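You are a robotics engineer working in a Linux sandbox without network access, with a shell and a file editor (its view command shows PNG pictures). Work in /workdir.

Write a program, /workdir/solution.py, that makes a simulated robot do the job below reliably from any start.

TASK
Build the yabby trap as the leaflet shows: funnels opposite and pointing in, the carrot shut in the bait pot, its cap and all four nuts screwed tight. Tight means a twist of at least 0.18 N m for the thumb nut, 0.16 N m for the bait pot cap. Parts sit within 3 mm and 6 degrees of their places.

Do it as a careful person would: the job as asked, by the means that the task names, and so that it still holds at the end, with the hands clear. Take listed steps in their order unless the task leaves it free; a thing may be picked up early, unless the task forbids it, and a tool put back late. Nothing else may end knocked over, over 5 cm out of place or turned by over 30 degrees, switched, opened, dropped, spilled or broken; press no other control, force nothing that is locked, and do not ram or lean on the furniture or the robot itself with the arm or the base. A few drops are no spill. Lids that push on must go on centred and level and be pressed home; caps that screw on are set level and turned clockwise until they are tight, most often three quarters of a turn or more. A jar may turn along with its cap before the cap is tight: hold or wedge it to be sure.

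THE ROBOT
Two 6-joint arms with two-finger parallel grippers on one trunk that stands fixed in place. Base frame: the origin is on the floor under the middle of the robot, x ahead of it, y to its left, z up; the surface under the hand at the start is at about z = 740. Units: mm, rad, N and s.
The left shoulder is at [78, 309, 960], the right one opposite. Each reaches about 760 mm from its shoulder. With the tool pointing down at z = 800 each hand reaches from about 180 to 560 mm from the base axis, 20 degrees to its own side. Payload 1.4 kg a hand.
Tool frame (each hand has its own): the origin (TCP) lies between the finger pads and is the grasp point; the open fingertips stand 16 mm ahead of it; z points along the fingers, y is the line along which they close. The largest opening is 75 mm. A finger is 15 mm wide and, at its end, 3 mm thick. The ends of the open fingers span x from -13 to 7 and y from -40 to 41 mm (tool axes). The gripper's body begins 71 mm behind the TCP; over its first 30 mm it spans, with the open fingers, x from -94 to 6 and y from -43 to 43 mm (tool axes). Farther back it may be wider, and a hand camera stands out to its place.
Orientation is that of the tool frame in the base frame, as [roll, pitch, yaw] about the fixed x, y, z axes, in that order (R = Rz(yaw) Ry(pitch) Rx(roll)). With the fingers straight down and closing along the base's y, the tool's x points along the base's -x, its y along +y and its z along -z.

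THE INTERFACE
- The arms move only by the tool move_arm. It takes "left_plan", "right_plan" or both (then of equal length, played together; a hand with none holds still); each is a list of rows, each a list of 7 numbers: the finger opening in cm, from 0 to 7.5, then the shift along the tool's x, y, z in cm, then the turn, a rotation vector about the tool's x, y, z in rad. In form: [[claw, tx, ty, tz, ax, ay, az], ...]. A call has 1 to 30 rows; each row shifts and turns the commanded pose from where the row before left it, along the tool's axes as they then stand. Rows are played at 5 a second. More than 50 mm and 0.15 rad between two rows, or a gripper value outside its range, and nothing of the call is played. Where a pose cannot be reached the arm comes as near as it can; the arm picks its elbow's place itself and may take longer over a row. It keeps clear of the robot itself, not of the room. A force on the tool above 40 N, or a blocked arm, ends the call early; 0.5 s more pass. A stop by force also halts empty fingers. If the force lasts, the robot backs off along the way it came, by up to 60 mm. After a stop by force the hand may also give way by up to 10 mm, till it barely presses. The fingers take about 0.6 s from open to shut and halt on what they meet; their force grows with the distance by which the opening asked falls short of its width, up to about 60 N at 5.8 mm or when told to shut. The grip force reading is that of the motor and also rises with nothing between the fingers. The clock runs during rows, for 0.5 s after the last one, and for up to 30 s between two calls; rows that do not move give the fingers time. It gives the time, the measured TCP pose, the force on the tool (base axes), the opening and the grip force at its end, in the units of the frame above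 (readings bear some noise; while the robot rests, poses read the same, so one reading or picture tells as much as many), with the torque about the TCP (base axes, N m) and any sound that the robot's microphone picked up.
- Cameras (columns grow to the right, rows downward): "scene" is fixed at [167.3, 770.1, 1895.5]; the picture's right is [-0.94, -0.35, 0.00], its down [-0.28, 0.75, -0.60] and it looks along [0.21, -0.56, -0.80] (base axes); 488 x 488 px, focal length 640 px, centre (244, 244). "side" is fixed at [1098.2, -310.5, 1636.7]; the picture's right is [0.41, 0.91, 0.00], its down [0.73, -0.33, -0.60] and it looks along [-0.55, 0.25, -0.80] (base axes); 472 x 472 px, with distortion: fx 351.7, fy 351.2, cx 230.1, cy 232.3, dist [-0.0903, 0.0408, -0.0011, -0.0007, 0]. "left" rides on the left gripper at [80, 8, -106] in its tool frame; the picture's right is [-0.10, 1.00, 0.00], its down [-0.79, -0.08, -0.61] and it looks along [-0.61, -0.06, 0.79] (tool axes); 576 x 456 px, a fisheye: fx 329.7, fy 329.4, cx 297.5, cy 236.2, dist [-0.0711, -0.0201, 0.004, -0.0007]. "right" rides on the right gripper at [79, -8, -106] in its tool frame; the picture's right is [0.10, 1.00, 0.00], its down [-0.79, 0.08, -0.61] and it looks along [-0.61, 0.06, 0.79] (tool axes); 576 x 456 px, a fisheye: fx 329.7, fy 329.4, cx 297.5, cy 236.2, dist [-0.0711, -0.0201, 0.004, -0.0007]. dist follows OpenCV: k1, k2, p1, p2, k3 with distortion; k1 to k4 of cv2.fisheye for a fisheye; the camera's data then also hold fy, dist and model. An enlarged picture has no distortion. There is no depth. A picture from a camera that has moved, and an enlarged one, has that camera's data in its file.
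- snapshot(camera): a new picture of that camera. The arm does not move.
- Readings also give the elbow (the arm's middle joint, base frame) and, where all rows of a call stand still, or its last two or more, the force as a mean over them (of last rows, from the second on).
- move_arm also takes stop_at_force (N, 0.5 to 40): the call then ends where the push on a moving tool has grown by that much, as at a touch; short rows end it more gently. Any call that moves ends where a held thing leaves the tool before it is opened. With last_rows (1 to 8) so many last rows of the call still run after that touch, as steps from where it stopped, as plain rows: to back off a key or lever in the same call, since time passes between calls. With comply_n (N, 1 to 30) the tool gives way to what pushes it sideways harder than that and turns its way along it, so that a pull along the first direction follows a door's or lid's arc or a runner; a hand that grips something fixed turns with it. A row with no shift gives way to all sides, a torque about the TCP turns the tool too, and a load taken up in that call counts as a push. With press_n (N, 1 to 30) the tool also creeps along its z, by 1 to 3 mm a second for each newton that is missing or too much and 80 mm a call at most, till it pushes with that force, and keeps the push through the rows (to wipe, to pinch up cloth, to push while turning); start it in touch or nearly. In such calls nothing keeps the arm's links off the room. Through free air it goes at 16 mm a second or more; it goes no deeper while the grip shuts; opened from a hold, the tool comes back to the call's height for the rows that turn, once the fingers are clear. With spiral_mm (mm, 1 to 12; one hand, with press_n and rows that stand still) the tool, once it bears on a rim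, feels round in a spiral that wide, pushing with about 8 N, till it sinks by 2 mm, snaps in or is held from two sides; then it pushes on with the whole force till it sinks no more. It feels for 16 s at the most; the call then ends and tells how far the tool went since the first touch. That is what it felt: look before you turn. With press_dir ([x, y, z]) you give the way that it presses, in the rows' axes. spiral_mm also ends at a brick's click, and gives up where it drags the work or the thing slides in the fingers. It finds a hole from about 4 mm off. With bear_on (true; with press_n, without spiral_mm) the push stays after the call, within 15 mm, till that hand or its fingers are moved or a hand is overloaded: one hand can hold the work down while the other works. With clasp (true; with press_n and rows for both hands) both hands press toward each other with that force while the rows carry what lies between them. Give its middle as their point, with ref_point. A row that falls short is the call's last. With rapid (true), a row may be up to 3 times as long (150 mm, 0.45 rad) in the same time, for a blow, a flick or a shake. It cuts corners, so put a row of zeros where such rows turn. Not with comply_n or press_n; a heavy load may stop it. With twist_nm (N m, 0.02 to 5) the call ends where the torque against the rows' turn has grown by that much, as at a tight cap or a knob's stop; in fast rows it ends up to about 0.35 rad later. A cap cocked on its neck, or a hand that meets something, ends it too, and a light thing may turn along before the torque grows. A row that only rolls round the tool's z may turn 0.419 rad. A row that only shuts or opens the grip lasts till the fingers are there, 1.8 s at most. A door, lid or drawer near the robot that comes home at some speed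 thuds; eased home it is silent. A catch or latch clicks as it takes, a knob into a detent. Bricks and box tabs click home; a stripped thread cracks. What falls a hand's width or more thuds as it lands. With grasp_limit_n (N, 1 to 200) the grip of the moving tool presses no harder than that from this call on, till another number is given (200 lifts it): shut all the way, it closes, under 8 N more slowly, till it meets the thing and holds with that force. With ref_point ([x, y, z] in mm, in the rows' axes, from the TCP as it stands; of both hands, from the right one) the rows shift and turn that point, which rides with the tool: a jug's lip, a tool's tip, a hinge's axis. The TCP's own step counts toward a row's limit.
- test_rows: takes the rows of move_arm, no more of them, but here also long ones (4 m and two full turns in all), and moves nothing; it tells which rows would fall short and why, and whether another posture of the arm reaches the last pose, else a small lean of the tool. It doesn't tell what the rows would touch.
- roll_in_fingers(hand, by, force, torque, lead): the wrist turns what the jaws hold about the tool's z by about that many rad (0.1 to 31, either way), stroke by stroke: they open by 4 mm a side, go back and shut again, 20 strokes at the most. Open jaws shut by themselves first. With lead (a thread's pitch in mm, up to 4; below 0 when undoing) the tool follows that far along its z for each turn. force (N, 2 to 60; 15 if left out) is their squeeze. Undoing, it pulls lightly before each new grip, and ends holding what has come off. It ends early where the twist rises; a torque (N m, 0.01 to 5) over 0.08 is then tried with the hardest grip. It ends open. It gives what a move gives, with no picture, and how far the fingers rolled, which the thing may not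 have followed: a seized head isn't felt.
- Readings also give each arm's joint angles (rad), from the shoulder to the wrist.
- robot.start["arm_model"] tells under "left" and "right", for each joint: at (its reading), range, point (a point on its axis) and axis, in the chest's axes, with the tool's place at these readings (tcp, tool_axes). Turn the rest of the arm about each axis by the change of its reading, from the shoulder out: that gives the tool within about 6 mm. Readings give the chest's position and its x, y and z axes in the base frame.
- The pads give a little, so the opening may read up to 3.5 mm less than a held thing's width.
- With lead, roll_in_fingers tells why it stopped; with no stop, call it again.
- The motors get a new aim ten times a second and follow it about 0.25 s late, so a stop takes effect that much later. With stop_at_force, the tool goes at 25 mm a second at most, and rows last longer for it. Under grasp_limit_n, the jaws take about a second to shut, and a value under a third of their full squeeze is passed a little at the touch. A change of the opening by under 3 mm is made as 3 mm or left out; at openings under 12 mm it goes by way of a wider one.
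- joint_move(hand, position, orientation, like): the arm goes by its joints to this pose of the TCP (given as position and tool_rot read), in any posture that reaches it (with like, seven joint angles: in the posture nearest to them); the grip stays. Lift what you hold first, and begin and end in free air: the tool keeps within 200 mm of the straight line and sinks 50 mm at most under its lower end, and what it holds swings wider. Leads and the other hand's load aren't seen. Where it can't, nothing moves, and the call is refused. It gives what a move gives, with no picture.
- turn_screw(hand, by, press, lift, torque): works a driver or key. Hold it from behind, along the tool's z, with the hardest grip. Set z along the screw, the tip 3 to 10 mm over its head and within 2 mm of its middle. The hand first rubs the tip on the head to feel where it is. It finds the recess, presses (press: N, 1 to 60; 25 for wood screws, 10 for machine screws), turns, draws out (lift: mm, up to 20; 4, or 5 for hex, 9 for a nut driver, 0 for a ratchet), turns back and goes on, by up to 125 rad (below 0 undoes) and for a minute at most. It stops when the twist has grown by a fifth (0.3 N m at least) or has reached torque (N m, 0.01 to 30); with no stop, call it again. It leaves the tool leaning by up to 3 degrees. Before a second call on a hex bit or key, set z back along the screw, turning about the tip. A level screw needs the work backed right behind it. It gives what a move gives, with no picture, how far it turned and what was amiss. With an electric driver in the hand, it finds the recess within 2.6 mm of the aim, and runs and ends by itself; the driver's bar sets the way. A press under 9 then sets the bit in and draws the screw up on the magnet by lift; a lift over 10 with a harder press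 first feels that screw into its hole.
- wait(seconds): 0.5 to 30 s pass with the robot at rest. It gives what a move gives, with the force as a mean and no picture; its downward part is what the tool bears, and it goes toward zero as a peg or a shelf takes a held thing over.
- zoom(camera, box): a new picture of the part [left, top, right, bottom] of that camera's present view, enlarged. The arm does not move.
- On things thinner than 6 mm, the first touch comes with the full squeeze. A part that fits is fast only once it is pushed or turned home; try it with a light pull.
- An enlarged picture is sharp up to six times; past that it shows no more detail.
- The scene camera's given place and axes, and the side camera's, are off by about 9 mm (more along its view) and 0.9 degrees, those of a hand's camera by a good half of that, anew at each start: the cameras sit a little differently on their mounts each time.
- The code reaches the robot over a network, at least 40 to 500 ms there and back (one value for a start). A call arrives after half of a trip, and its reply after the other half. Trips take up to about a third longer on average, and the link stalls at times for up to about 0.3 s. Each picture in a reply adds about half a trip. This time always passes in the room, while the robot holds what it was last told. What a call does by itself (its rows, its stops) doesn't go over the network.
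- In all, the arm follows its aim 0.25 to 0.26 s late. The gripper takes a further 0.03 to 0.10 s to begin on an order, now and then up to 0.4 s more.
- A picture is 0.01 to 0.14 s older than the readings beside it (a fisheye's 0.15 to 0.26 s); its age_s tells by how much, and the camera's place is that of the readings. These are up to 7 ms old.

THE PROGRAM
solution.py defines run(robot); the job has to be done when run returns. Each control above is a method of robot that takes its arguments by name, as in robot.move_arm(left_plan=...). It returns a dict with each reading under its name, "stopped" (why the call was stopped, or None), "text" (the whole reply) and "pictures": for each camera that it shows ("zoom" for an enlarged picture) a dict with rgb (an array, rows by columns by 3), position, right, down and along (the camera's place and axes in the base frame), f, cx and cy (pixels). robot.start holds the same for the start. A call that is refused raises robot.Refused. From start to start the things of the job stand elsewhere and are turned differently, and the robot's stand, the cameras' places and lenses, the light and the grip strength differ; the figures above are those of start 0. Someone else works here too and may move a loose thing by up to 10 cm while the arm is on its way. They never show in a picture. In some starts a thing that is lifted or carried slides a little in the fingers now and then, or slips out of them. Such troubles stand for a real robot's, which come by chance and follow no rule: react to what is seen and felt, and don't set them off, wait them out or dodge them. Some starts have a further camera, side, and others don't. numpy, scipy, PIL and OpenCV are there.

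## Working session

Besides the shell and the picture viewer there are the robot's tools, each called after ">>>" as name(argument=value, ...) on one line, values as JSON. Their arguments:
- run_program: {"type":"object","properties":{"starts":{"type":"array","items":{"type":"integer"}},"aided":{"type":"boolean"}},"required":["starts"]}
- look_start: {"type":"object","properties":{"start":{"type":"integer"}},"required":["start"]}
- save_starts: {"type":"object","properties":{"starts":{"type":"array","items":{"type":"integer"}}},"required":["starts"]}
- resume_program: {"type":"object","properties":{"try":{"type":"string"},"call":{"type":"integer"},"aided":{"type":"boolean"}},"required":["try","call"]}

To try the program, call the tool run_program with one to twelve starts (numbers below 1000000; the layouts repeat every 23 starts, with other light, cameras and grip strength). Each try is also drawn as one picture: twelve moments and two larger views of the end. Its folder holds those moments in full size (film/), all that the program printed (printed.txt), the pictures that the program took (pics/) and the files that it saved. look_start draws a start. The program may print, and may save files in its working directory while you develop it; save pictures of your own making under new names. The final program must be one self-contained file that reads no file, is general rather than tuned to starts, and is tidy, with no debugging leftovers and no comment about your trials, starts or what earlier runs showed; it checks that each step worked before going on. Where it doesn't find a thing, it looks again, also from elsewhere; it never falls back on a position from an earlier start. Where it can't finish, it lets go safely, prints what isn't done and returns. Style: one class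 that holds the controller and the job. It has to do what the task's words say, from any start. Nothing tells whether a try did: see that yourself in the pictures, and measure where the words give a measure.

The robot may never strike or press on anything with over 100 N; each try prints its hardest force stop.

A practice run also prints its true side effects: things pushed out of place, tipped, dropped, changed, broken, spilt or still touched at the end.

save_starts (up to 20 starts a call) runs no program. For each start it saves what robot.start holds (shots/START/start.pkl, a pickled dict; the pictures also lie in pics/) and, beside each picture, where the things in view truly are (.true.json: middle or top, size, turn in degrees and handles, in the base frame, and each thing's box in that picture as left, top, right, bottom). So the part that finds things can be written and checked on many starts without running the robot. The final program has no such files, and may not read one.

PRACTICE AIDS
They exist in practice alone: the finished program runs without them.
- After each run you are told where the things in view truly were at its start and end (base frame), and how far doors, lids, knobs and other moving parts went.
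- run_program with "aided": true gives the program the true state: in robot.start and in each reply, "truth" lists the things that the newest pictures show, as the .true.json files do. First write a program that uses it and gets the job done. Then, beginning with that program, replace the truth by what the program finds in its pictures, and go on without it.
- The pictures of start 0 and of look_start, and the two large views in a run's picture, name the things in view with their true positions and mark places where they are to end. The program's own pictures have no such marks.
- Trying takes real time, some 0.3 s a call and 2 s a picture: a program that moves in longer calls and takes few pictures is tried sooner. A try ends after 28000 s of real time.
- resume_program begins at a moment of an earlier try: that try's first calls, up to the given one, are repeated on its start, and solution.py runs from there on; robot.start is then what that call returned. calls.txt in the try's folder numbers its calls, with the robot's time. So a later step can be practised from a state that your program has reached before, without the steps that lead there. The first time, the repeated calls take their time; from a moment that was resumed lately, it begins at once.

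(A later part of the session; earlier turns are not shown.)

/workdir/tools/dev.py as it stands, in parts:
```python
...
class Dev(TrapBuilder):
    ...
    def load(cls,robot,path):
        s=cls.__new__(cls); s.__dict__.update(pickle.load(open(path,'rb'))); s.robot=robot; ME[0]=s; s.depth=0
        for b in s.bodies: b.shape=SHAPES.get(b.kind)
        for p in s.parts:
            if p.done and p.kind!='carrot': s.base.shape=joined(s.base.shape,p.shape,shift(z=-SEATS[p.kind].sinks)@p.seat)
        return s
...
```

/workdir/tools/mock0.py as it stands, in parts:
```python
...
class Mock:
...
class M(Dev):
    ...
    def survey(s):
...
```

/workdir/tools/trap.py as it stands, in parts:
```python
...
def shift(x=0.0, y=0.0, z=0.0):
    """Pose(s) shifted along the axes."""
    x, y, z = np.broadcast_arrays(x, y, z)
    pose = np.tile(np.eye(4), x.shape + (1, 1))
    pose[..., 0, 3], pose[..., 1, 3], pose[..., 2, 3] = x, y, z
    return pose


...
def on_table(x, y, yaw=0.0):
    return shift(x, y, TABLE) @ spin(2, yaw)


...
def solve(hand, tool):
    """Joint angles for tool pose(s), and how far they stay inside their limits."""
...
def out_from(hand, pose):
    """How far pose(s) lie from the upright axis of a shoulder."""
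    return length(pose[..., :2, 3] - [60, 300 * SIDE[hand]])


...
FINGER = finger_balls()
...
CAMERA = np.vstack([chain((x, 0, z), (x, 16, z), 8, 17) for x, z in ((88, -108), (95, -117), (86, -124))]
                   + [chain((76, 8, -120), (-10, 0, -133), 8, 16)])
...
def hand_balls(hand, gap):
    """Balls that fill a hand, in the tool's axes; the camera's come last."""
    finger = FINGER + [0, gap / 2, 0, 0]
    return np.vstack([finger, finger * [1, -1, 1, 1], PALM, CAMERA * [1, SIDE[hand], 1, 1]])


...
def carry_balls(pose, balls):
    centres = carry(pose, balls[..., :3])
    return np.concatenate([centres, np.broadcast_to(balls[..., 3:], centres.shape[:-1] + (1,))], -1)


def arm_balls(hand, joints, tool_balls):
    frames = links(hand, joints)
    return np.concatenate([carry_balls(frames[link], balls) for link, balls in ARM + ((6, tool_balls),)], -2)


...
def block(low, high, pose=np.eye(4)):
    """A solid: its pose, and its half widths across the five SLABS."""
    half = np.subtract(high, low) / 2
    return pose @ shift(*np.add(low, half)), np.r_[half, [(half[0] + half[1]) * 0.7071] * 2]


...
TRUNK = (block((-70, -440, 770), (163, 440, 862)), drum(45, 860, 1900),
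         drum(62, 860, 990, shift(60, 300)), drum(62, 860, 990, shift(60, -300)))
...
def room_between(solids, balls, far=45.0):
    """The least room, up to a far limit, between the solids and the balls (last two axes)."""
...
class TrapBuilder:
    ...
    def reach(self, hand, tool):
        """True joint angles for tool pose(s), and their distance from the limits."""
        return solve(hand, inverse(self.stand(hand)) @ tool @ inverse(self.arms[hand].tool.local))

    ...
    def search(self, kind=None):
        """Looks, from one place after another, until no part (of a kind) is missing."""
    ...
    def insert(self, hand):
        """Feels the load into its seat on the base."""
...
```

```bash
cd /workdir; cat > /tmp/pr.py <<'EOF'
import sys,re; sys.path.insert(0,'/workdir/tools')
from dev import *
D=pickle.load(open('/workdir/runs/040_start0/probe.pkl','rb')); R=[]
for hand,claw,poses,text in D:
    m=re.search(r'row (\d+): (.*?); short by ([\d.]+) mm',text)
    if m and int(m[1])<=2: print('early',text[:150]); continue
    if m and 'body' not in m[2]: print(text[:150]); continue
    P=shift(float(m[3]))@poses[int(m[1])] if m else poses[-1]
    q=solve(hand,P)[0]; hb=hand_balls(hand,claw*10); B=arm_balls(hand,q,hb); n=len(hb)
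    T0=(block((-70, -440, 770), (160, 440, 862)),)
    parts=dict(arm=B[:-n],fing=B[-n:][:2*len(FINGER)],palm=B[-n:][2*len(FINGER):-len(CAMERA)],cam=B[-len(CAMERA):])
    R.append((hand,claw,P,bool(m),[room_between(T0,b,150.) for b in parts.values()],[room_between(TRUNK[1:],b,150.) for b in parts.values()]))
pickle.dump(R,open('/tmp/R.pkl','wb'))
print(len(R),sum(r[3] for r in R))
for r in sorted(R,key=lambda r:r[2][2,3])[::3]:
    print(r[0][0],r[1],'hit' if r[3] else '---',r[2][:3,3].round(),'z',r[2][:3,2].round(2).tolist(),'x',r[2][:3,0].round(1).tolist(),np.round(r[4]),np.round(r[5]))
EOF
python3 /tmp/pr.py | cut -c1-170
```

```text
early left hand would fall short: row 1, 2, 3, 4, 5, 6, 7, 8, 9, 10, 11, 12, 13, 14, 15, 16, 17, 18, 19, 20, 21, 22, 23, 24, 25, 26, 27, 28, 29 (row 1: the 
early left hand would fall short: row 1, 2, 3, 4, 5, 6, 7, 8, 9, 10, 11, 12, 13, 14, 15, 16, 17, 18, 19, 20, 21, 22, 23, 24, 25, 26, 27, 28, 29 (row 1: join
early left hand would fall short: row 1, 2, 3, 4, 5, 6, 7, 8, 9, 10, 11, 12, 13, 14, 15, 16, 17, 18, 19, 20, 21, 22, 23, 24, 25, 26, 27, 28, 29 (row 1: the 
early left hand would fall short: row 1, 2, 3, 4, 5, 6, 7, 8, 9, 10, 11, 12, 13, 14, 15, 16, 17, 18, 19, 20, 21, 22, 23, 24, 25, 26, 27, 28, 29 (row 1: join
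early left hand would fall short: row 1, 2, 3, 4, 5, 6, 7, 8, 9, 10, 11, 12, 13, 14, 15, 16, 17, 18, 19, 20, 21, 22, 23, 24, 25, 26, 27, 28, 29 (row 1: join
early left hand would fall short: row 1, 2, 4, 5, 6, 7, 8, 9, 10, 11, 12, 13, 14, 15, 16, 17, 18, 19, 20, 21, 22, 23, 24, 25, 26, 27, 28, 29 (row 1: joint 4
early left hand would fall short: row 1, 2, 3, 4, 5, 6, 7, 8, 9, 10, 11, 12, 13, 14, 15, 16, 17, 18, 19, 20, 21, 22, 23, 24, 25, 26, 27, 28, 29 (row 1: join
early left hand would fall short: row 1, 2, 3, 4, 5, 6, 7, 8, 9, 10, 11, 12, 13, 14, 15, 16, 17, 18, 19, 20, 21, 22, 23, 24, 25, 26, 27, 28, 29 (row 1: the 
early left hand would fall short: row 1, 2, 3, 4, 5, 6, 7, 8, 9, 10, 11, 12, 13, 14, 15, 16, 17, 18, 19, 20, 21, 22, 23, 24, 25, 26, 27, 28, 29 (row 1: join
early left hand would fall short: row 1, 2, 3, 4, 5, 6, 7, 8, 9, 10, 11, 12, 13, 14, 15, 16, 17, 18, 19, 20, 21, 22, 23, 24, 25, 26, 27, 28, 29 (row 1: join
early left hand would fall short: row 1, 2, 3, 4, 5, 6, 7, 8, 9, 10, 11, 12, 13, 14, 15, 16, 17, 18, 19, 20, 21, 22, 23, 24, 25, 26, 27, 28, 29 (row 1: the 
early left hand would fall short: row 1, 2, 3, 4, 5, 6, 7, 8, 9, 10, 11, 12, 13, 14, 15, 16, 17, 18, 19, 20, 21, 22, 23, 24, 25, 26, 27, 28, 29 (row 1: the 
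early left hand would fall short: row 1, 2, 3, 4, 5, 6, 7, 8, 9, 10, 11, 12, 13, 14, 15, 16, 17, 18, 19, 20, 21, 22, 23, 24, 25, 26, 27, 28, 29 (row 1: the 
early left hand would fall short: row 1, 2, 3, 4, 5, 6, 7, 8, 9, 10, 11, 12, 13, 14, 15, 16, 17, 18, 19, 20, 21, 22, 23, 24, 25, 26, 27, 28, 29 (row 1: the 
early left hand would fall short: row 1, 2, 3, 4, 5, 6, 7, 8, 9, 10, 11, 12, 13, 14, 15, 16, 17, 18, 19, 20, 21, 22, 23, 24, 25, 26, 27, 28, 29 (row 1: the 
early left hand would fall short: row 1, 2, 3, 4, 5, 6, 7, 8, 9, 10, 11, 12, 13, 14, 15, 16, 17, 18, 19, 20, 21, 22, 23, 24, 25, 26, 27, 28, 29 (row 1: join
early left hand would fall short: row 1, 2, 3, 4, 5, 6, 7, 8, 9, 10, 11, 12, 13, 14, 15, 16, 17, 18, 19, 20, 21, 22, 23, 24, 25, 26, 27, 28, 29 (row 1: join
early left hand would fall short: row 1, 16, 17, 18, 19, 20, 21, 22, 23, 24, 25, 26, 27, 28, 29 (row 1: the arm can't take that pose from this posture; shor
early left hand would fall short: row 1, 2, 4, 5, 6, 7, 8, 9, 10, 11, 12, 13, 14, 15, 16, 17, 18, 19, 20, 21, 22, 23, 24, 25, 26, 27, 28, 29 (row 1: the arm
early left hand would fall short: row 1, 2, 3, 4, 5, 6, 7, 8, 9, 10, 11, 12, 13, 14, 15, 16, 17, 18, 19, 20, 21, 22, 23, 24, 25, 26, 27, 28, 29 (row 1: join
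early left hand would fall short: row 1, 2, 3, 4, 5, 6, 7, 8, 9, 10, 11, 12, 13, 14, 15, 16, 17, 18, 19, 20, 21, 22, 23, 24, 25, 26, 27, 28, 29 (row 1: the 
early left hand would fall short: row 1, 2, 3, 4, 5, 6, 7, 8, 9, 10, 11, 12, 13, 14, 15, 16, 17, 18, 19, 20, 21, 22, 23, 24, 25, 26, 27, 28, 29 (row 1: join
early left hand would fall short: row 1, 2, 12, 13, 14, 15, 16, 17, 18, 19, 20, 21, 22, 23, 24, 25, 26, 27, 28, 29 (row 1: joint 4 at its end (1 is at the s
early left hand would fall short: row 1, 2, 3, 4, 5, 6, 7, 8, 9, 10, 11, 12, 13, 14, 15, 16, 17, 18, 19, 20, 21, 22, 23, 24, 25, 26, 27, 28, 29 (row 1: join
early left hand would fall short: row 1, 2, 3, 4, 5, 6, 7, 8, 9, 10, 11, 12, 13, 14, 15, 16, 17, 18, 19, 20, 21, 22, 23, 24, 25, 26, 27, 28, 29 (row 1: join
early left hand would fall short: row 1, 2, 3, 4, 5, 6, 7, 8, 9, 10, 11, 12, 13, 14, 15, 16, 17, 18, 19, 20, 21, 22, 23, 24, 25, 26, 27, 28, 29 (row 1: the 
early left hand would fall short: row 1, 2, 3, 4, 5, 6, 7, 8, 9, 10, 11, 12, 13, 14, 15, 16, 17, 18, 19, 20, 21, 22, 23, 24, 25, 26, 27, 28, 29 (row 1: the 
early left hand would fall short: row 1, 17, 18, 19, 20, 21, 22, 23, 24, 25, 26, 27, 28, 29 (row 1: joint 4 at its end (1 is at the shoulder); short by 20.0
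early left hand would fall short: row 1, 2, 3, 4, 5, 6, 7, 8, 9, 10, 11, 12, 13, 14, 15, 16, 17, 18, 19, 20, 21, 22, 23, 24, 25, 26, 27, 28, 29 (row 1: join
early left hand would fall short: row 1, 2, 3, 4, 5, 6, 7, 8, 9, 10, 11, 12, 13, 14, 15, 16, 17, 18, 19, 20, 21, 22, 23, 24, 25, 26, 27, 28, 29 (row 1: join
early left hand would fall short: row 1, 2, 3, 4, 5, 6, 7, 8, 9, 10, 11, 12, 13, 14, 15, 16, 17, 18, 19, 20, 21, 22, 23, 24, 25, 26, 27, 28, 29 (row 1: join
early left hand would fall short: row 1, 2, 3, 4, 5, 6, 7, 8, 9, 10, 11, 12, 13, 14, 15, 16, 17, 18, 19, 20, 21, 22, 23, 24, 25, 26, 27, 28, 29 (row 1: join
early left hand would fall short: row 1, 2, 3, 4, 5, 6, 7, 8, 9, 10, 11, 12, 13, 14, 15, 16, 17, 18, 19, 20, 21, 22, 23, 24, 25, 26, 27, 28, 29 (row 1: the 
early left hand would fall short: row 1, 2, 3, 4, 5, 6, 7, 8, 9, 10, 11, 12, 13, 14, 15, 16, 17, 18, 19, 20, 21, 22, 23, 24, 25, 26, 27, 28, 29 (row 1: join
early left hand would fall short: row 1, 2, 3, 4, 5, 6, 7, 8, 9, 10, 11, 12, 13, 14, 15, 16, 17, 18, 19, 20, 21, 22, 23, 24, 25, 26, 27, 28, 29 (row 1: the 
early left hand would fall short: row 1 (row 1: joint 4 at its end (1 is at the shoulder); short by 24.0 mm and 0.017 rad; another posture of the arm reache
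early left hand would fall short: row 1, 2, 3, 4, 5, 6, 7, 8, 9, 10, 11, 12, 13, 14, 15, 16, 17, 18, 19, 20, 21, 22, 23, 24, 25, 26, 27, 28, 29 (row 1: the 
early left hand would fall short: row 1, 2, 3, 4, 5, 6, 7, 8, 9, 10, 11, 12, 13, 14, 15, 16, 17, 18, 19, 20, 21, 22, 23, 24, 25, 26, 27, 28, 29 (row 1: the 
early left hand would fall short: row 1, 2, 3, 4, 5, 6, 7, 8, 9, 10, 11, 12, 13, 14, 15, 16, 17, 18, 19, 20, 21, 22, 23, 24, 25, 26, 27, 28, 29 (row 1: the 
early left hand would fall short: row 1 (row 1: joint 4 at its end (1 is at the shoulder); short by 22.0 mm and 0.244 rad; another posture of the arm reache
early left hand would fall short: row 1, 2, 3, 4, 5, 6, 7, 8, 9, 10, 11, 12, 13, 14, 15, 16, 17, 18, 19, 20, 21, 22, 23, 24, 25, 26, 27, 28, 29 (row 1: the 
early left hand would fall short: row 1, 2, 3, 4, 5, 6, 7, 8, 9, 10, 11, 12, 13, 14, 15, 16, 17, 18, 19, 20, 21, 22, 23, 24, 25, 26, 27, 28, 29 (row 1: join
early left hand would fall short: row 1, 2, 3, 4, 5, 6, 7, 8, 9, 10, 11, 12, 13, 14, 15, 16, 17, 18, 19, 20, 21, 22, 23, 24, 25, 26, 27, 28, 29 (row 1: join
early left hand would fall short: row 1, 2, 3, 4, 5, 6, 7, 8, 9, 10, 11, 12, 13, 14, 15, 16, 17, 18, 19, 20, 21, 22, 23, 24, 25, 26, 27, 28, 29 (row 1: the 
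early left hand would fall short: row 1, 2, 3, 4, 5, 6, 7, 8, 9, 10, 11, 12, 13, 14, 15, 16, 17, 18, 19, 20, 21, 22, 23, 24, 25, 26, 27, 28, 29 (row 1: the 
early left hand would fall short: row 1, 2, 3, 4, 5, 6, 7, 8, 9, 10, 11, 12, 13, 14, 15, 16, 17, 18, 19, 20, 21, 22, 23, 24, 25, 26, 27, 28, 29 (row 1: join
early left hand would fall short: row 1 (row 1: joint 4 at its end (1 is at the shoulder); short by 8.0 mm and 0.017 rad; another posture of the arm reaches
early left hand would fall short: row 1, 2, 3, 4, 5, 6, 7, 8, 9, 10, 11, 12, 13, 14, 15, 16, 17, 18, 19, 20, 21, 22, 23, 24, 25, 26, 27, 28, 29 (row 1: the 
early left hand would fall short: row 1 (row 1: joint 4 at its end (1 is at the shoulder); short by 21.0 mm and 0.017 rad; another posture of the arm reache
early right hand would fall short: row 1, 2 (row 1: the arm can't take that pose from this posture; short by 33.0 mm and 0.244 rad; another posture of the a
early right hand would fall short: row 1, 2 (row 1: joint 4 at its end (1 is at the shoulder); short by 37.0 mm and 0.192 rad; another posture of the arm re
early right hand would fall short: row 1 (row 1: the arm can't take that pose from this posture; short by 10.0 mm and 0.017 rad; another posture of the arm 
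early right hand would fall short: row 1, 2 (row 1: joint 4 at its end (1 is at the shoulder); short by 39.0 mm and 0.14 rad; another posture of the arm rea
early right hand would fall short: row 1 (row 1: joint 4 at its end (1 is at the shoulder); short by 33.0 mm and 0.0 rad; another posture of the arm reaches
early right hand would fall short: row 1, 2 (row 1: the arm can't take that pose from this posture; short by 30.0 mm and 0.052 rad; another posture of the a
early right hand would fall short: row 1, 2 (row 1: joint 4 at its end (1 is at the shoulder); short by 38.0 mm and 0.175 rad; another posture of the arm re
early right hand would fall short: row 1 (row 1: joint 4 at its end (1 is at the shoulder); short by 26.0 mm and 0.017 rad; another posture of the arm reach
early right hand would fall short: row 1, 2 (row 1: joint 4 at its end (1 is at the shoulder); short by 32.0 mm and 0.314 rad; another posture of the arm re
early right hand would fall short: row 1, 2 (row 1: joint 4 at its end (1 is at the shoulder); short by 35.0 mm and 0.157 rad; another posture of the arm re
261 135
l 4.8 hit [284.  95. 756.] z [0.24, -0.39, -0.89] x [-0.9, 0.3, -0.4] [96. 88. 80.  4.] [ 62. 150. 150.  97.]
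l 4.8 hit [310. 188. 758.] z [0.63, -0.25, -0.73] x [-0.7, 0.3, -0.7] [48. 93. 54.  3.] [ 26. 150.  70.  79.]
r 4.8 hit [ 296. -165.  760.] z [0.28, -0.01, -0.96] x [-1.0, 0.0, -0.3] [110. 112. 104.   4.] [ 64. 150. 146.  96.]
r 7.5 hit [ 248. -116.  761.] z [0.2, 0.25, -0.95] x [-0.6, -0.7, -0.3] [67. 28. 30. -1.] [ 67. 150. 148.  66.]
l 7.5 hit [299.  56. 763.] z [0.31, -0.31, -0.9] x [-1.0, -0.1, -0.3] [104. 114. 104.   4.] [ 60. 150. 150. 127.]
l 4.8 hit [256.  98. 764.] z [0.37, -0.49, -0.79] x [0.1, 0.9, -0.5] [23. 21.  5. 40.] [ 47. 138.  95.  97.]
l 4.8 hit [286. 111. 765.] z [0.56, -0.41, -0.72] x [-0.5, 0.5, -0.7] [36. 62. 41.  3.] [ 45. 150.  98.  80.]
l 4.8 hit [287.  12. 768.] z [0.21, -0.34, -0.92] x [0.8, 0.6, -0.0] [44. 10.  8. 88.] [ 58. 134. 125. 150.]
l 2.2 --- [274. 150. 769.] z [0.19, -0.04, -0.98] x [-1.0, 0.2, -0.2] [108.  91.  82.  -4.] [ 65. 150. 150.  81.]
l 7.5 hit [228. 162. 771.] z [0.02, -0.59, -0.81] x [-0.0, 0.8, -0.6] [55.  4. 12. 55.] [41. 87. 70. 96.]
l 7.5 hit [299. 102. 771.] z [0.31, -0.02, -0.95] x [-0.9, 0.1, -0.3] [113. 111. 103.   5.] [ 61. 150. 150. 134.]
l 4.8 hit [316.  84. 773.] z [0.56, 0.05, -0.83] x [-0.8, -0.1, -0.6] [ 83. 114.  89.   3.] [ 61. 150. 150. 129.]
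r 4.8 hit [229. -74. 774.] z [-0.02, 0.42, -0.91] x [0.0, -0.9, -0.4] [67. 17. 14. 66.] [ 67. 132. 128. 118.]
l 7.5 hit [308.  31. 779.] z [0.47, -0.09, -0.88] x [-0.9, 0.2, -0.5] [ 98. 105.  93.   3.] [ 57. 150. 150. 121.]
l 4.8 hit [264.  30. 780.] z [-0.16, -0.45, -0.88] x [0.8, 0.5, -0.4] [ 86.   7.  20. 116.] [ 63. 122. 132. 150.]
l 2.2 hit [319. 124. 782.] z [0.62, 0.14, -0.77] x [-0.8, -0.2, -0.6] [ 77. 111.  83.   3.] [ 66. 150. 150. 138.]
l 7.5 hit [229. 186. 787.] z [-0.01, -0.17, -0.99] x [0.0, 1.0, -0.2] [78.  3. 16. 66.] [ 71.  86.  91. 102.]
r 7.5 --- [260. -83. 787.] z [0.11, 0.15, -0.98] x [-1.0, 0.2, -0.1] [115.  78.  77.  14.] [ 64. 150. 150. 115.]
l 7.5 hit [262. 154. 790.] z [0.35, -0.41, -0.84] x [-0.5, 0.6, -0.5] [74. 35. 32.  1.] [ 42. 142.  85.  43.]
l 7.5 --- [272.  42. 792.] z [0.25, -0.35, -0.9] x [-0.9, 0.3, -0.4] [105.  68.  68.  -7.] [ 65. 150. 150. 127.]
l 4.8 hit [234. 107. 795.] z [0.11, -0.7, -0.71] x [-0.1, 0.7, -0.7] [62. 20. 11. 43.] [ 31. 135.  80.  89.]
l 7.5 hit [228.  70. 795.] z [-0.08, -0.42, -0.9] x [0.2, 0.9, -0.4] [86.  2. 22. 85.] [ 69. 110. 122. 136.]
l 2.2 --- [278.  89. 798.] z [0.25, 0.06, -0.97] x [-0.9, -0.2, -0.3] [120.  91.  83.  10.] [ 64. 150. 150. 108.]
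l 7.5 hit [274.  57. 799.] z [0.18, -0.56, -0.81] x [-0.9, 0.2, -0.3] [111.  80.  83.  -4.] [ 67. 150. 150. 113.]
r 4.8 --- [288.  -0. 800.] z [0.33, 0.34, -0.88] x [-0.9, 0.1, -0.3] [111. 101.  93.  -3.] [ 63. 150. 150. 107.]
r 2.2 --- [274. -66. 801.] z [0.18, 0.57, -0.81] x [-1.0, 0.1, -0.1] [111.  96.  92.   1.] [ 67. 150. 149. 117.]
l 2.2 --- [270.  32. 803.] z [0.36, -0.27, -0.89] x [-0.7, 0.5, -0.5] [96. 67. 50. -6.] [ 66. 150. 150. 130.]
l 2.2 hit [226. 197. 805.] z [-0.02, -0.33, -0.94] x [0.1, 0.9, -0.3] [93. 29. 23. 66.] [68. 89. 70. 98.]
l 2.2 --- [258. 170. 807.] z [0.2, 0.02, -0.98] x [-1.0, -0.1, -0.2] [119.  77.  76.  26.] [ 71. 135. 119.  74.]
l 7.5 --- [288. 193. 809.] z [0.34, -0.23, -0.91] x [-0.9, -0.2, -0.3] [118.  96.  88.   8.] [ 72. 134. 109.  59.]
l 2.2 hit [269. 140. 810.] z [0.19, -0.19, -0.96] x [0.5, 0.9, -0.1] [ 86.  24.  20. 103.] [ 72. 143. 127. 148.]
l 4.8 hit [231. 150. 812.] z [0.06, -0.61, -0.79] x [-0.1, 0.8, -0.6] [86. 19. 21. 48.] [ 45. 107.  68.  86.]
l 4.8 hit [285. -32. 814.] z [0.45, -0.33, -0.83] x [-0.7, 0.5, -0.6] [99. 70. 59.  1.] [ 61. 150. 150. 116.]
l 7.5 hit [224. 163. 814.] z [0.02, -0.02, -1.0] x [-0.0, 1.0, -0.0] [95.  1. 28. 75.] [ 71. 107. 114.  88.]
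l 2.2 hit [180. 135. 815.] z [0.03, -0.0, -1.0] x [-1.0, 0.1, -0.0] [94.  8. 28. 50.] [ 71. 115. 106.  65.]
l 7.5 hit [231. 131. 816.] z [0.25, -0.16, -0.95] x [-0.6, -0.8, -0.0] [85.  8. 18. 45.] [ 54.  91.  81. 100.]
r 2.2 hit [ 178. -118.  818.] z [-0.35, 0.45, -0.82] x [-0.9, -0.1, 0.3] [100.   4.  37.  60.] [ 65. 121. 108.  54.]
r 4.8 hit [ 219. -186.  822.] z [0.0, 0.0, -1.0] x [-0.1, -1.0, -0.0] [100.  14.  33.  79.] [72. 97. 96. 84.]
l 7.5 hit [217. 190. 823.] z [-0.07, -0.43, -0.9] x [0.1, 0.9, -0.4] [104.   0.  32.  71.] [68. 62. 63. 95.]
l 2.2 hit [317. 198. 824.] z [0.67, -0.08, -0.74] x [-0.7, 0.3, -0.7] [ 98. 106.  84.   4.] [ 43. 150.  88.  49.]
l 2.2 --- [214. 119. 829.] z [0.19, -0.25, -0.95] x [-0.6, 0.7, -0.3] [107.  21.  37.  34.] [ 72. 147. 123.  41.]
r 2.2 --- [300. -70. 833.] z [0.51, 0.43, -0.74] x [-0.9, 0.2, -0.5] [108. 105.  92.  -2.] [ 71. 150. 130. 131.]
l 7.5 --- [272. 144. 834.] z [0.32, -0.42, -0.85] x [-0.9, -0.2, -0.3] [120.  84.  80.  25.] [ 71. 127.  98.  67.]
l 7.5 --- [248. 181. 836.] z [0.32, -0.1, -0.94] x [-0.9, 0.3, -0.3] [123.  52.  65.  38.] [ 70. 116. 101.  25.]
l 2.2 --- [302.  92. 837.] z [0.57, 0.01, -0.82] x [-0.8, -0.0, -0.6] [121. 104.  96.   8.] [ 71. 150. 150. 121.]
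l 2.2 hit [177. 114. 837.] z [0.14, 0.01, -0.99] x [-1.0, -0.1, -0.1] [111.   4.  46.  62.] [ 72. 120. 105.  69.]
l 7.5 --- [238. 184. 839.] z [0.28, -0.23, -0.93] x [-1.0, -0.1, -0.3] [123.  58.  65.  43.] [67. 94. 79. 25.]
l 4.8 --- [282. 117. 840.] z [0.55, -0.38, -0.74] x [-0.6, 0.4, -0.7] [103.  65.  59.  -7.] [ 52. 150.  98.  67.]
l 4.8 hit [211.  70. 842.] z [-0.0, -0.19, -0.98] x [0.0, 1.0, -0.2] [120.  13.  51.  78.] [ 70. 116. 110. 119.]
l 2.2 hit [236. -62. 843.] z [0.39, -0.38, -0.84] x [0.1, 0.9, -0.4] [97. 25. 26. 49.] [ 48. 135.  78. 130.]
l 2.2 hit [205.  69. 846.] z [0.01, -0.0, -1.0] x [-0.6, -0.8, -0.0] [126.  24.  56.  84.] [ 71. 137. 135.  83.]
l 2.2 hit [260.  28. 847.] z [0.33, -0.54, -0.77] x [0.7, 0.7, -0.2] [84. 20. 25. 94.] [ 72. 108.  92. 150.]
r 7.5 --- [ 252. -121.  850.] z [0.41, 0.16, -0.9] x [-0.8, -0.3, -0.4] [128.  55.  69.  38.] [ 71. 149. 125.  60.]
l 4.8 --- [250. 109. 851.] z [0.41, 0.01, -0.91] x [-0.9, -0.0, -0.4] [130.  69.  78.  43.] [ 72. 150. 144. 103.]
l 4.8 hit [209.  86. 853.] z [0.04, -0.25, -0.97] x [-0.1, 1.0, -0.3] [131.  16.  61.  73.] [ 72. 119. 113.  89.]
l 2.2 hit [171.  86. 856.] z [0.01, -0.05, -1.0] x [-1.0, 0.0, -0.0] [129.   3.  64.  92.] [ 72. 119. 118.  66.]
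l 7.5 --- [294.  62. 857.] z [0.59, -0.18, -0.78] x [-0.8, 0.2, -0.6] [127.  87.  88.  17.] [ 72. 150. 140. 127.]
l 7.5 hit [194.  48. 859.] z [0.08, -0.37, -0.93] x [-0.8, 0.6, -0.3] [132.   2.  69.  59.] [ 72. 104. 108.  75.]
r 4.8 hit [186. -80. 861.] z [-0.0, 0.4, -0.92] x [-0.9, -0.4, -0.2] [132.   7.  67.  68.] [ 72. 118. 120.  50.]
l 7.5 hit [176. 122. 863.] z [0.03, -0.03, -1.0] x [-1.0, -0.1, -0.0] [137.   3.  71.  98.] [ 72.  94. 101.  81.]
l 2.2 hit [190. 108. 864.] z [0.38, -0.26, -0.89] x [-0.7, 0.5, -0.5] [130.  14.  66.  49.] [ 65. 126.  89.  32.]
l 4.8 --- [166.  94. 865.] z [0.38, -0.25, -0.89] x [-0.9, -0.0, -0.4] [128.  -1.  57.  54.] [62. 98. 79. 66.]
l 7.5 --- [198. 133. 866.] z [0.39, -0.26, -0.88] x [-0.7, 0.5, -0.5] [132.   9.  68.  51.] [ 60. 111.  72.   6.]
l 7.5 --- [252. -28. 868.] z [0.34, -0.53, -0.78] x [-0.9, 0.1, -0.5] [133.  72.  88.  34.] [ 71. 150. 149.  76.]
l 2.2 --- [196. 180. 868.] z [0.29, -0.02, -0.96] x [-1.0, 0.1, -0.3] [141.  27.  76.  76.] [62. 83. 66. 24.]
l 2.2 --- [280. 164. 870.] z [0.59, 0.04, -0.81] x [-0.8, -0.0, -0.6] [138.  93.  95.  35.] [ 67. 141. 105.  73.]
l 4.8 hit [206. 105. 873.] z [0.37, -0.49, -0.79] x [-0.0, 0.9, -0.5] [126.  14.  55.  43.] [56. 95. 63. 43.]
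l 2.2 hit [175.  72. 875.] z [0.06, -0.36, -0.93] x [-1.0, -0.1, -0.0] [135.   6.  64.  99.] [ 70. 124. 117.  71.]
l 4.8 --- [246. -73. 876.] z [0.52, -0.25, -0.81] x [-0.9, -0.1, -0.5] [135.  67.  76.  45.] [ 66. 150. 105.  51.]
l 4.8 --- [174.  75. 877.] z [0.03, -0.09, -1.0] x [-0.8, 0.5, -0.1] [149.  -0.  86. 107.] [72. 99. 97. 78.]
l 4.8 hit [175.  74. 877.] z [0.26, -0.64, -0.73] x [-1.0, -0.2, -0.2] [105.   5.  37.  60.] [ 30. 115.  49.  78.]
r 2.2 hit [205.  39. 879.] z [0.32, 0.55, -0.77] x [0.7, -0.7, -0.2] [117.  23.  47.  97.] [ 36.  67.  37. 103.]
l 4.8 hit [174.  77. 883.] z [0.3, -0.65, -0.7] x [-1.0, -0.2, -0.2] [106.   5.  40.  60.] [ 26. 110.  37.  71.]
l 7.5 --- [190. 143. 885.] z [0.22, -0.21, -0.95] x [-0.7, 0.6, -0.3] [150.   6.  91.  91.] [ 64. 114.  98.   6.]
r 4.8 --- [178. -72. 886.] z [0.16, 0.48, -0.86] x [0.1, -0.9, -0.5] [147.   2.  78.  68.] [64. 65. 56. 70.]
l 4.8 --- [160. 137. 886.] z [0.15, -0.01, -0.99] x [-1.0, -0.1, -0.1] [150.   7.  93. 110.] [67. 80. 74. 76.]
l 7.5 --- [192.  73. 887.] z [-0.26, -0.58, -0.78] x [0.3, 0.7, -0.6] [150.   8.  83.  95.] [ 70.  78. 105. 131.]
r 7.5 --- [ 192. -138.  888.] z [-0.02, 0.18, -0.98] x [0.1, -1.0, -0.2] [150.   9.  95. 116.] [70. 82. 96. 71.]
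l 4.8 --- [160.  74. 890.] z [0.16, -0.02, -0.99] x [-1.0, 0.1, -0.2] [150.  11.  98. 112.] [72. 93. 88. 45.]
r 7.5 --- [188. -16. 892.] z [0.2, 0.49, -0.85] x [-0.3, -0.8, -0.5] [150.  13.  91.  67.] [71. 75. 77. 90.]
l 2.2 --- [158. 146. 894.] z [0.03, -0.0, -1.0] x [-1.0, 0.1, -0.0] [150.  16. 101. 129.] [69. 91. 81. 61.]
l 2.2 --- [168. 146. 894.] z [0.12, -0.09, -0.99] x [-0.9, 0.3, -0.1] [150.  16. 102. 118.] [66. 97. 86. 27.]
l 7.5 --- [190. 177. 895.] z [-0.15, -0.49, -0.86] x [0.5, 0.7, -0.5] [150.  11.  90. 111.] [56. 45. 45. 79.]
l 7.5 --- [182.  85. 896.] z [0.28, -0.37, -0.89] x [-0.5, 0.7, -0.5] [150.  17.  98.  82.] [64. 85. 91. 34.]
r 4.8 --- [ 158. -158.  897.] z [0.09, 0.06, -0.99] x [-1.0, 0.1, -0.1] [150.  17. 102. 126.] [63. 65. 60. 55.]
l 7.5 --- [208. 183. 898.] z [0.37, -0.03, -0.93] x [-0.9, 0.1, -0.4] [150.  47. 104.  96.] [57. 69. 67. 19.]
l 7.5 --- [168. -19. 899.] z [0.52, -0.37, -0.77] x [-0.6, 0.4, -0.6] [150.  20.  93.  57.] [23. 56. 18. 27.]
```

```bash
cd /workdir; cat > /tmp/s1.py <<'EOF'
import sys; sys.path.insert(0,'/workdir/tools')
from mock0 import *
os.chdir('/tmp'); s=M(Mock(0)); s.survey()
ys=np.arange(-60,61,15)
for yaw in (0,):
  for name in range(4):
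    print(['upright','near','left wall','right wall'][name],ys)
    for x in range(300,351,10):
        sites=on_table(x+0*ys,ys,yaw)
        corners, funnels = sites[:, None] @ CORNERS, SEATS["funnel wall"]
        walls = shift(z=funnels.rise) @ sites[:, None] @ funnels.places[:, 0]
        t=[UPRIGHT_REACH - np.min([out_from(hand, corners) for hand in SIDE], 0).max(1),
                        corners[..., 0, 3].min(1) - 178,
                        100 * s.reach("left", walls[:, :1] @ WALL_HOLD.grasps)[1].max(1) - 12,
                        100 * s.reach("right", walls[:, 1:] @ HOLDS["take wall"].grasps)[1].max(1) - 8]
        print(x,t[name].round())
EOF
python3 /tmp/s1.py; grep -h "left root" runs/039*/log.txt | awk 'NR%14==5' | cut -c1-150
```

```text
upright [-60 -45 -30 -15   0  15  30  45  60]
300 [ 7. 16. 24. 32. 39. 32. 24. 16.  7.]
310 [-1.  7. 15. 23. 30. 23. 15.  7. -1.]
320 [-9. -1.  7. 14. 21. 14.  7. -1. -9.]
330 [-17.  -9.  -2.   5.  12.   5.  -2.  -9. -17.]
340 [-26. -18. -11.  -3.   3.  -3. -11. -18. -26.]
350 [-34. -27. -19. -12.  -6. -12. -19. -27. -34.]
near [-60 -45 -30 -15   0  15  30  45  60]
300 [10. 10. 10. 10. 10. 10. 10. 10. 10.]
310 [20. 20. 20. 20. 20. 20. 20. 20. 20.]
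320 [30. 30. 30. 30. 30. 30. 30. 30. 30.]
330 [40. 40. 40. 40. 40. 40. 40. 40. 40.]
340 [50. 50. 50. 50. 50. 50. 50. 50. 50.]
350 [60. 60. 60. 60. 60. 60. 60. 60. 60.]
left wall [-60 -45 -30 -15   0  15  30  45  60]
300 [-14.   6.  17.  25.  31.  37.  41.  45.  49.]
310 [-14.   6.  18.  26.  32.  38.  42.  46.  50.]
320 [-14.   6.  17.  26.  33.  38.  43.  48.  51.]
330 [-14.   6.  18.  26.  33.  39.  44.  48.  52.]
340 [-20.   6.  18.  26.  34.  40.  45.  49.  53.]
350 [-27.   6.  17.  26.  34.  40.  45.  50.  54.]
right wall [-60 -45 -30 -15   0  15  30  45  60]
300 [ 39.  36.  33.  29.  24.  19.  13.   5. -10.]
310 [ 41.  38.  35.  31.  26.  21.  15.   6. -10.]
320 [ 43.  40.  37.  33.  28.  23.  16.   8. -16.]
330 [ 45.  42.  39.  34.  30.  24.  18.   9. -23.]
340 [ 47.  44.  40.  36.  31.  26.  19.   9. -23.]
350 [ 49.  46.  42.  38.  33.  27.  20.  10. -23.]
 209  348  left root [ 0.9 -9.9 -0.   0.4  1.   1. ] off [  2.5   0.5  -3.2 -26.9   1.   32.4] flex [ 0.   0.7  0.4  4.8  4.2 -0. ] back [-2.5 -0.4 -0
 115  188  left root [-0.8 -6.2  0.   3.1  0.3  1.8] off [-6.3 -2.1  2.9  2.1  3.2 40.1] flex [0.  0.5 1.1 6.1 3.  0. ] back [-3.4 -0.4 -0.4 -0.1 -0.9
 903 1823  left root [-1.1 -7.8  0.   2.9  1.1  0.1] off [-3.5 -3.   6.4  6.8  5.3 45. ] flex [0.  0.5 0.1 5.9 4.  0. ] back [-2.4 -0.6 -0.1 -0.5 -1.3
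 646 1236  left root [ -2.2 -16.5  -0.1   2.6  -0.8  -1.2] off [ 9.6  0.8  1.6  4.2 27.  39.8] flex [0.  0.7 1.3 5.6 8.3 0. ] back [-2.4 -0.7 -0.4 -0.
 391  608  left root [  0.6 -22.4   0.1   2.4  -2.3  -1.5] off [  2.9  11.8  -6.   -1.6 -16.8  11.3] flex [0.  0.7 0.6 4.9 6.9 0. ] back [-2.7 -0.6  0
 367  606  left root [  0.6 -18.4  -0.1   2.3  -0.7  -1.7] off [ 9.6  7.1  1.4 36.4 26.1  6.8] flex [0.  0.6 0.8 6.  6.4 0. ] back [-2.4 -0.4 -0.3 -0.
 278  429  left root [-2.7 -6.5 -0.1 -5.6  4.2  2.7] off [ 24.4   0.9  -1.8 -73.1  18.   19.2] flex [ 0.   0.6 -0.1  2.8  7.6  0. ] back [-2.3 -0.3 -0
  47   85  left root [ -3.3 -17.9   0.1   3.1   2.7  -0.7] off [-24.3   5.6   4.6  30.2 -39.2 -32.2] flex [0.  0.5 0.9 8.3 2.5 0. ] back [-2.3 -0.5 -0
 688 1424  left root [ -2.6 -16.8   0.1   4.2   2.5  -2.6] off [-24.8  -0.7   8.2  33.3 -41.8 -31.9] flex [0.  0.9 0.1 5.  2.8 0. ] back [-3.  -0.9 -0
 780 1240  left root [ -5.1 -24.4  -0.1  -2.1  -2.2  -1. ] off [ 17.6   3.6   6.  -18.7  28.4 -36. ] flex [0.  1.  0.7 3.6 6.8 0. ] back [-2.1 -0.6 -0
 319  532  left root [ -5.5 -16.6  -0.1  -3.4   1.3   0.4] off [ 18.5   6.6 -16.5 -49.9  41.6   7.9] flex [ 0.   0.5  1.9  6.1  6.9 -0. ] back [-2.5 -
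 438  711  left root [ -2.  -20.5  -0.1   1.1  -0.9  -2.3] off [15.7  4.3  2.1 12.7 31.1 51.6] flex [0.  0.9 0.2 5.7 6.7 0. ] back [-2.4 -0.6 -0.1 -0.
```

```bash
cd /workdir; cat > /tmp/pr2.py <<'EOF'
import sys,re; sys.path.insert(0,'/workdir/tools')
from dev import *
from scipy.optimize import least_squares
R=pickle.load(open('/tmp/R.pkl','rb'))
T0=(block((-70, -440, 770), (160, 440, 862)),)
H=[r for r in R if r[3] and r[4][3]>8]; F=[r for r in R if not r[3] and r[4][3]>8]
def model(p,claw):
    g=claw*5; b=p.reshape(-1,4)+[0,g,0,0]
    return np.vstack([b,b*[1,-1,1,1]])
def rooms(p,S): return np.array([min(room_between(T0,carry_balls(r[2],model(p,r[1])),150.),r[4][2]-8) for r in S])
def f(p): return np.r_[rooms(p,H),np.minimum(rooms(p,F),0),(p-p0)*.02]
for p0 in (np.array([[0,3,10,8],[-15,8,-15,15],[-40,10,-45,25.]]).ravel(),np.array([[0,3,10,8],[-15,8,-15,15],[-10,10,-45,20.],[-60,10,-45,25.]]).ravel()):
    o=least_squares(f,p0,loss='soft_l1',f_scale=2,diff_step=1e-2,x_scale=1); print(o.x.reshape(-1,4)); e=rooms(o.x,H); print(len(H),e.std(),np.sort(e).round()); print(np.sort(rooms(o.x,F))[:15])
for r in sorted(H,key=lambda r:(r[1],r[2][0,0])):
    print(r[1],r[2][:3,3].round(),'normal in tool',(-r[2][0,:3]).round(2).tolist(),'support',round(r[2][0,3]-160),'fing %.0f palm %.0f'%(r[4][1],r[4][2]))
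EOF
python3 /tmp/pr2.py | cut -c1-250
```

```text
[[ 19.4  77.9  17.2   0.2]
 [ -2.1  27.2  -8.9   0.2]
 [-34.5  12.7 -60.1  18.2]]
86 3.787039588185715 [-6. -5. -3. -1. -1. -0. -0. -0. -0. -0. -0. -0. -0. -0. -0. -0. -0. -0. -0. -0. -0. -0. -0. -0. -0. -0. -0. -0. -0. -0. -0. -0. -0. -0. -0. -0. -0. -0. -0. -0. -0. -0. -0. -0. -0. -0. -0. -0. -0. -0. -0. -0. -0. -0.
 -0. -0. -0. -0. -0. -0. -0. -0.  0.  0.  0.  0.  1.  1.  2.  2.  2.  3.  3.  3.  4.  4.  4.  6.  7.  7. 11. 11. 12. 12. 16. 17.]
[-0.2 -0.2 -0.2 -0.2 -0.2 -0.2 -0.2 -0.2 -0.2 -0.2 -0.2 -0.2 -0.2 -0.2 -0.2]
[[ 36.9  34.6  20.4   0. ]
 [-24.8  51.7  32.1   0. ]
 [-13.9 108.  -31.6   0. ]
 [-93.6   1.  -48.4  24.6]]
86 0.9797883807610576 [-6. -5. -3. -1. -0. -0. -0. -0. -0. -0. -0. -0. -0. -0. -0. -0. -0. -0. -0. -0. -0. -0. -0. -0. -0. -0. -0. -0. -0. -0. -0. -0. -0. -0. -0. -0. -0. -0. -0. -0. -0. -0. -0. -0. -0. -0. -0. -0. -0. -0. -0. -0. -0. -0.
 -0. -0. -0. -0. -0. -0. -0. -0. -0. -0. -0. -0. -0. -0. -0. -0. -0. -0. -0. -0. -0. -0. -0. -0. -0. -0. -0. -0.  0.  0.  0.  3.]
[-0. -0. -0. -0. -0. -0. -0. -0. -0. -0. -0. -0. -0. -0. -0.]
2.2 [171.  86. 856.] normal in tool [1.0, -0.02, -0.01] support 11 fing 3 palm 64
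2.2 [175.  72. 875.] normal in tool [0.99, 0.12, -0.06] support 15 fing 6 palm 64
2.2 [174.  70. 856.] normal in tool [0.99, 0.04, -0.12] support 14 fing 4 palm 55
2.2 [179.  94. 813.] normal in tool [0.99, 0.15, 0.02] support 19 fing 9 palm 17
2.2 [180. 135. 815.] normal in tool [0.99, -0.15, -0.03] support 20 fing 8 palm 28
2.2 [177. 114. 837.] normal in tool [0.99, 0.07, -0.14] support 17 fing 4 palm 46
2.2 [178. -73. 856.] normal in tool [0.99, -0.15, 0.03] support 18 fing 8 palm 39
2.2 [ 178. -121.  838.] normal in tool [0.99, -0.08, -0.14] support 18 fing 5 palm 44
2.2 [ 178. -118.  818.] normal in tool [0.93, -0.08, 0.35] support 18 fing 4 palm 37
2.2 [185.  24. 886.] normal in tool [0.76, 0.56, -0.32] support 25 fing 17 palm 78
2.2 [190. 108. 864.] normal in tool [0.74, -0.55, -0.38] support 30 fing 14 palm 66
2.2 [208. 194. 835.] normal in tool [0.65, -0.75, -0.12] support 48 fing 21 palm 45
2.2 [200. -93. 865.] normal in tool [0.62, 0.78, -0.12] support 40 fing 23 palm 72
2.2 [205.  69. 846.] normal in tool [0.58, 0.82, -0.01] support 45 fing 24 palm 56
2.2 [217.  -6. 837.] normal in tool [0.13, -0.99, -0.06] support 57 fing 25 palm 42
2.2 [206.  91. 869.] normal in tool [0.11, -0.99, -0.01] support 46 fing 30 palm 77
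2.2 [227. 107. 765.] normal in tool [0.01, -1.0, -0.0] support 67 fing 30 palm 12
2.2 [226. 197. 805.] normal in tool [-0.05, -1.0, 0.02] support 66 fing 29 palm 23
2.2 [228.  42. 763.] normal in tool [-0.06, -1.0, 0.05] support 68 fing 30 palm 15
2.2 [207. 186. 855.] normal in tool [-0.06, -1.0, 0.06] support 47 fing 25 palm 47
2.2 [234.  90. 809.] normal in tool [-0.07, -0.99, -0.12] support 74 fing 30 palm 17
2.2 [236. -62. 843.] normal in tool [-0.09, -0.92, -0.39] support 76 fing 25 palm 26
2.2 [237.  97. 760.] normal in tool [-0.15, -0.99, 0.05] support 77 fing 30 palm 15
2.2 [269. 140. 810.] normal in tool [-0.45, -0.87, -0.19] support 109 fing 24 palm 20
2.2 [205.  39. 879.] normal in tool [-0.65, 0.69, -0.32] support 45 fing 23 palm 47
2.2 [293.  48. 780.] normal in tool [-0.66, -0.59, -0.46] support 133 fing 21 palm 2
2.2 [260.  28. 847.] normal in tool [-0.66, -0.68, -0.33] support 100 fing 20 palm 25
4.8 [175.  56. 836.] normal in tool [1.0, 0.05, -0.08] support 15 fing 3 palm 40
4.8 [175. -55. 880.] normal in tool [0.99, -0.11, -0.01] support 15 fing 4 palm 66
4.8 [ 170. -161.  858.] normal in tool [0.97, 0.04, -0.22] support 10 fing 0 palm 66
4.8 [175.  74. 877.] normal in tool [0.97, 0.03, -0.26] support 15 fing 5 palm 37
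4.8 [174.  77. 883.] normal in tool [0.95, 0.03, -0.3] support 14 fing 5 palm 40
4.8 [186. 194. 864.] normal in tool [0.9, 0.42, -0.12] support 26 fing 7 palm 69
4.8 [186. -80. 861.] normal in tool [0.89, 0.46, 0.0] support 26 fing 7 palm 67
4.8 [185.  41. 886.] normal in tool [0.88, 0.42, -0.21] support 25 fing 9 palm 60
4.8 [210. 137. 822.] normal in tool [0.69, -0.71, -0.11] support 50 fing 12 palm 34
4.8 [202.  66. 842.] normal in tool [0.66, -0.75, -0.1] support 42 fing 12 palm 54
4.8 [217. 152. 897.] normal in tool [0.65, -0.68, -0.34] support 57 fing 43 palm 99
4.8 [226. 113. 815.] normal in tool [0.42, -0.9, -0.14] support 66 fing 15 palm 26
4.8 [209.  86. 853.] normal in tool [0.14, -0.99, -0.04] support 49 fing 16 palm 61
4.8 [234. 107. 795.] normal in tool [0.11, -0.99, -0.11] support 74 fing 20 palm 11
4.8 [231. 150. 812.] normal in tool [0.08, -0.99, -0.06] support 71 fing 19 palm 21
4.8 [ 219. -186.  822.] normal in tool [0.05, 1.0, -0.0] support 59 fing 14 palm 33
4.8 [209. 177. 850.] normal in tool [0.04, -1.0, -0.0] support 49 fing 15 palm 59
4.8 [206. 105. 873.] normal in tool [0.0, -0.93, -0.37] support 46 fing 14 palm 55
4.8 [215. 194. 831.] normal in tool [-0.0, -1.0, 0.0] support 55 fing 12 palm 41
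4.8 [211.  70. 842.] normal in tool [-0.01, -1.0, 0.0] support 51 fing 13 palm 51
4.8 [253. 121. 809.] normal in tool [-0.03, -0.89, -0.46] support 93 fing 20 palm 3
4.8 [229. -74. 774.] normal in tool [-0.04, 1.0, 0.02] support 69 fing 17 palm 14
4.8 [256.  98. 764.] normal in tool [-0.09, -0.93, -0.37] support 96 fing 21 palm 5
4.8 [260.  -5. 823.] normal in tool [-0.14, 0.84, -0.53] support 100 fing 17 palm 7
4.8 [222. 192. 831.] normal in tool [-0.28, -0.96, 0.02] support 62 fing 6 palm 42
4.8 [244. 151. 758.] normal in tool [-0.32, -0.94, 0.14] support 84 fing 15 palm 19
4.8 [275.  69. 783.] normal in tool [-0.58, -0.8, -0.12] support 115 fing 13 palm 12
4.8 [ 281. -123.  772.] normal in tool [-0.59, 0.78, -0.19] support 121 fing 15 palm 11
4.8 [264.  30. 780.] normal in tool [-0.76, -0.63, 0.16] support 104 fing 7 palm 20
4.8 [287.  12. 768.] normal in tool [-0.79, -0.57, -0.21] support 127 fing 10 palm 8
7.5 [170.  73. 854.] normal in tool [1.0, -0.01, -0.01] support 10 fing 2 palm 25
7.5 [172. 154. 860.] normal in tool [1.0, 0.02, -0.04] support 12 fing 3 palm 66
7.5 [173. 165. 866.] normal in tool [1.0, -0.07, -0.03] support 13 fing 3 palm 73
7.5 [169. -17. 858.] normal in tool [1.0, -0.07, -0.05] support 9 fing 3 palm 34
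7.5 [176. 122. 863.] normal in tool [0.99, 0.14, -0.03] support 16 fing 3 palm 71
7.5 [185. 132. 848.] normal in tool [0.98, 0.17, -0.07] support 25 fing 4 palm 23
7.5 [185. 168. 864.] normal in tool [0.94, 0.34, -0.05] support 25 fing 4 palm 73
7.5 [192. 102. 834.] normal in tool [0.93, -0.33, -0.17] support 32 fing 4 palm 43
7.5 [191. 175. 840.] normal in tool [0.89, -0.45, -0.0] support 31 fing 4 palm 51
7.5 [194.  48. 859.] normal in tool [0.77, -0.64, -0.08] support 34 fing 2 palm 69
7.5 [198. 137. 863.] normal in tool [0.73, -0.69, -0.04] support 38 fing 4 palm 72
7.5 [ 222. -115.  801.] normal in tool [0.62, 0.78, -0.1] support 62 fing 8 palm 22
7.5 [222. 154. 801.] normal in tool [0.58, -0.81, -0.08] support 62 fing 7 palm 23
7.5 [231. 131. 816.] normal in tool [0.55, 0.8, -0.25] support 71 fing 8 palm 18
7.5 [216.  76. 835.] normal in tool [0.43, -0.89, -0.15] support 56 fing 4 palm 42
7.5 [ 216. -170.  823.] normal in tool [0.39, 0.92, -0.02] support 56 fing 1 palm 35
7.5 [211. -34. 841.] normal in tool [0.38, -0.92, -0.12] support 51 fing 1 palm 45
7.5 [236.  64. 761.] normal in tool [0.16, -0.98, -0.14] support 76 fing 7 palm 11
7.5 [234.  73. 795.] normal in tool [0.14, -0.98, -0.11] support 74 fing 7 palm 13
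7.5 [208. 199. 853.] normal in tool [0.08, -1.0, -0.01] support 48 fing 3 palm 62
7.5 [224. 163. 814.] normal in tool [0.04, -1.0, -0.02] support 64 fing 1 palm 28
7.5 [229.  97. 769.] normal in tool [0.03, -1.0, -0.03] support 69 fing 5 palm 12
7.5 [ 245. -151.  842.] normal in tool [0.03, 0.86, -0.5] support 85 fing 2 palm 21
7.5 [228. 162. 771.] normal in tool [0.03, -1.0, -0.02] support 68 fing 4 palm 12
7.5 [207.  54. 862.] normal in tool [-0.02, -1.0, 0.02] support 47 fing 4 palm 51
7.5 [229. 186. 787.] normal in tool [-0.03, -1.0, 0.01] support 69 fing 3 palm 16
7.5 [229. -91. 772.] normal in tool [-0.06, 1.0, 0.04] support 69 fing 5 palm 16
7.5 [217. 190. 823.] normal in tool [-0.14, -0.99, 0.07] support 57 fing 0 palm 32
7.5 [228.  70. 795.] normal in tool [-0.18, -0.98, 0.08] support 68 fing 2 palm 22
```

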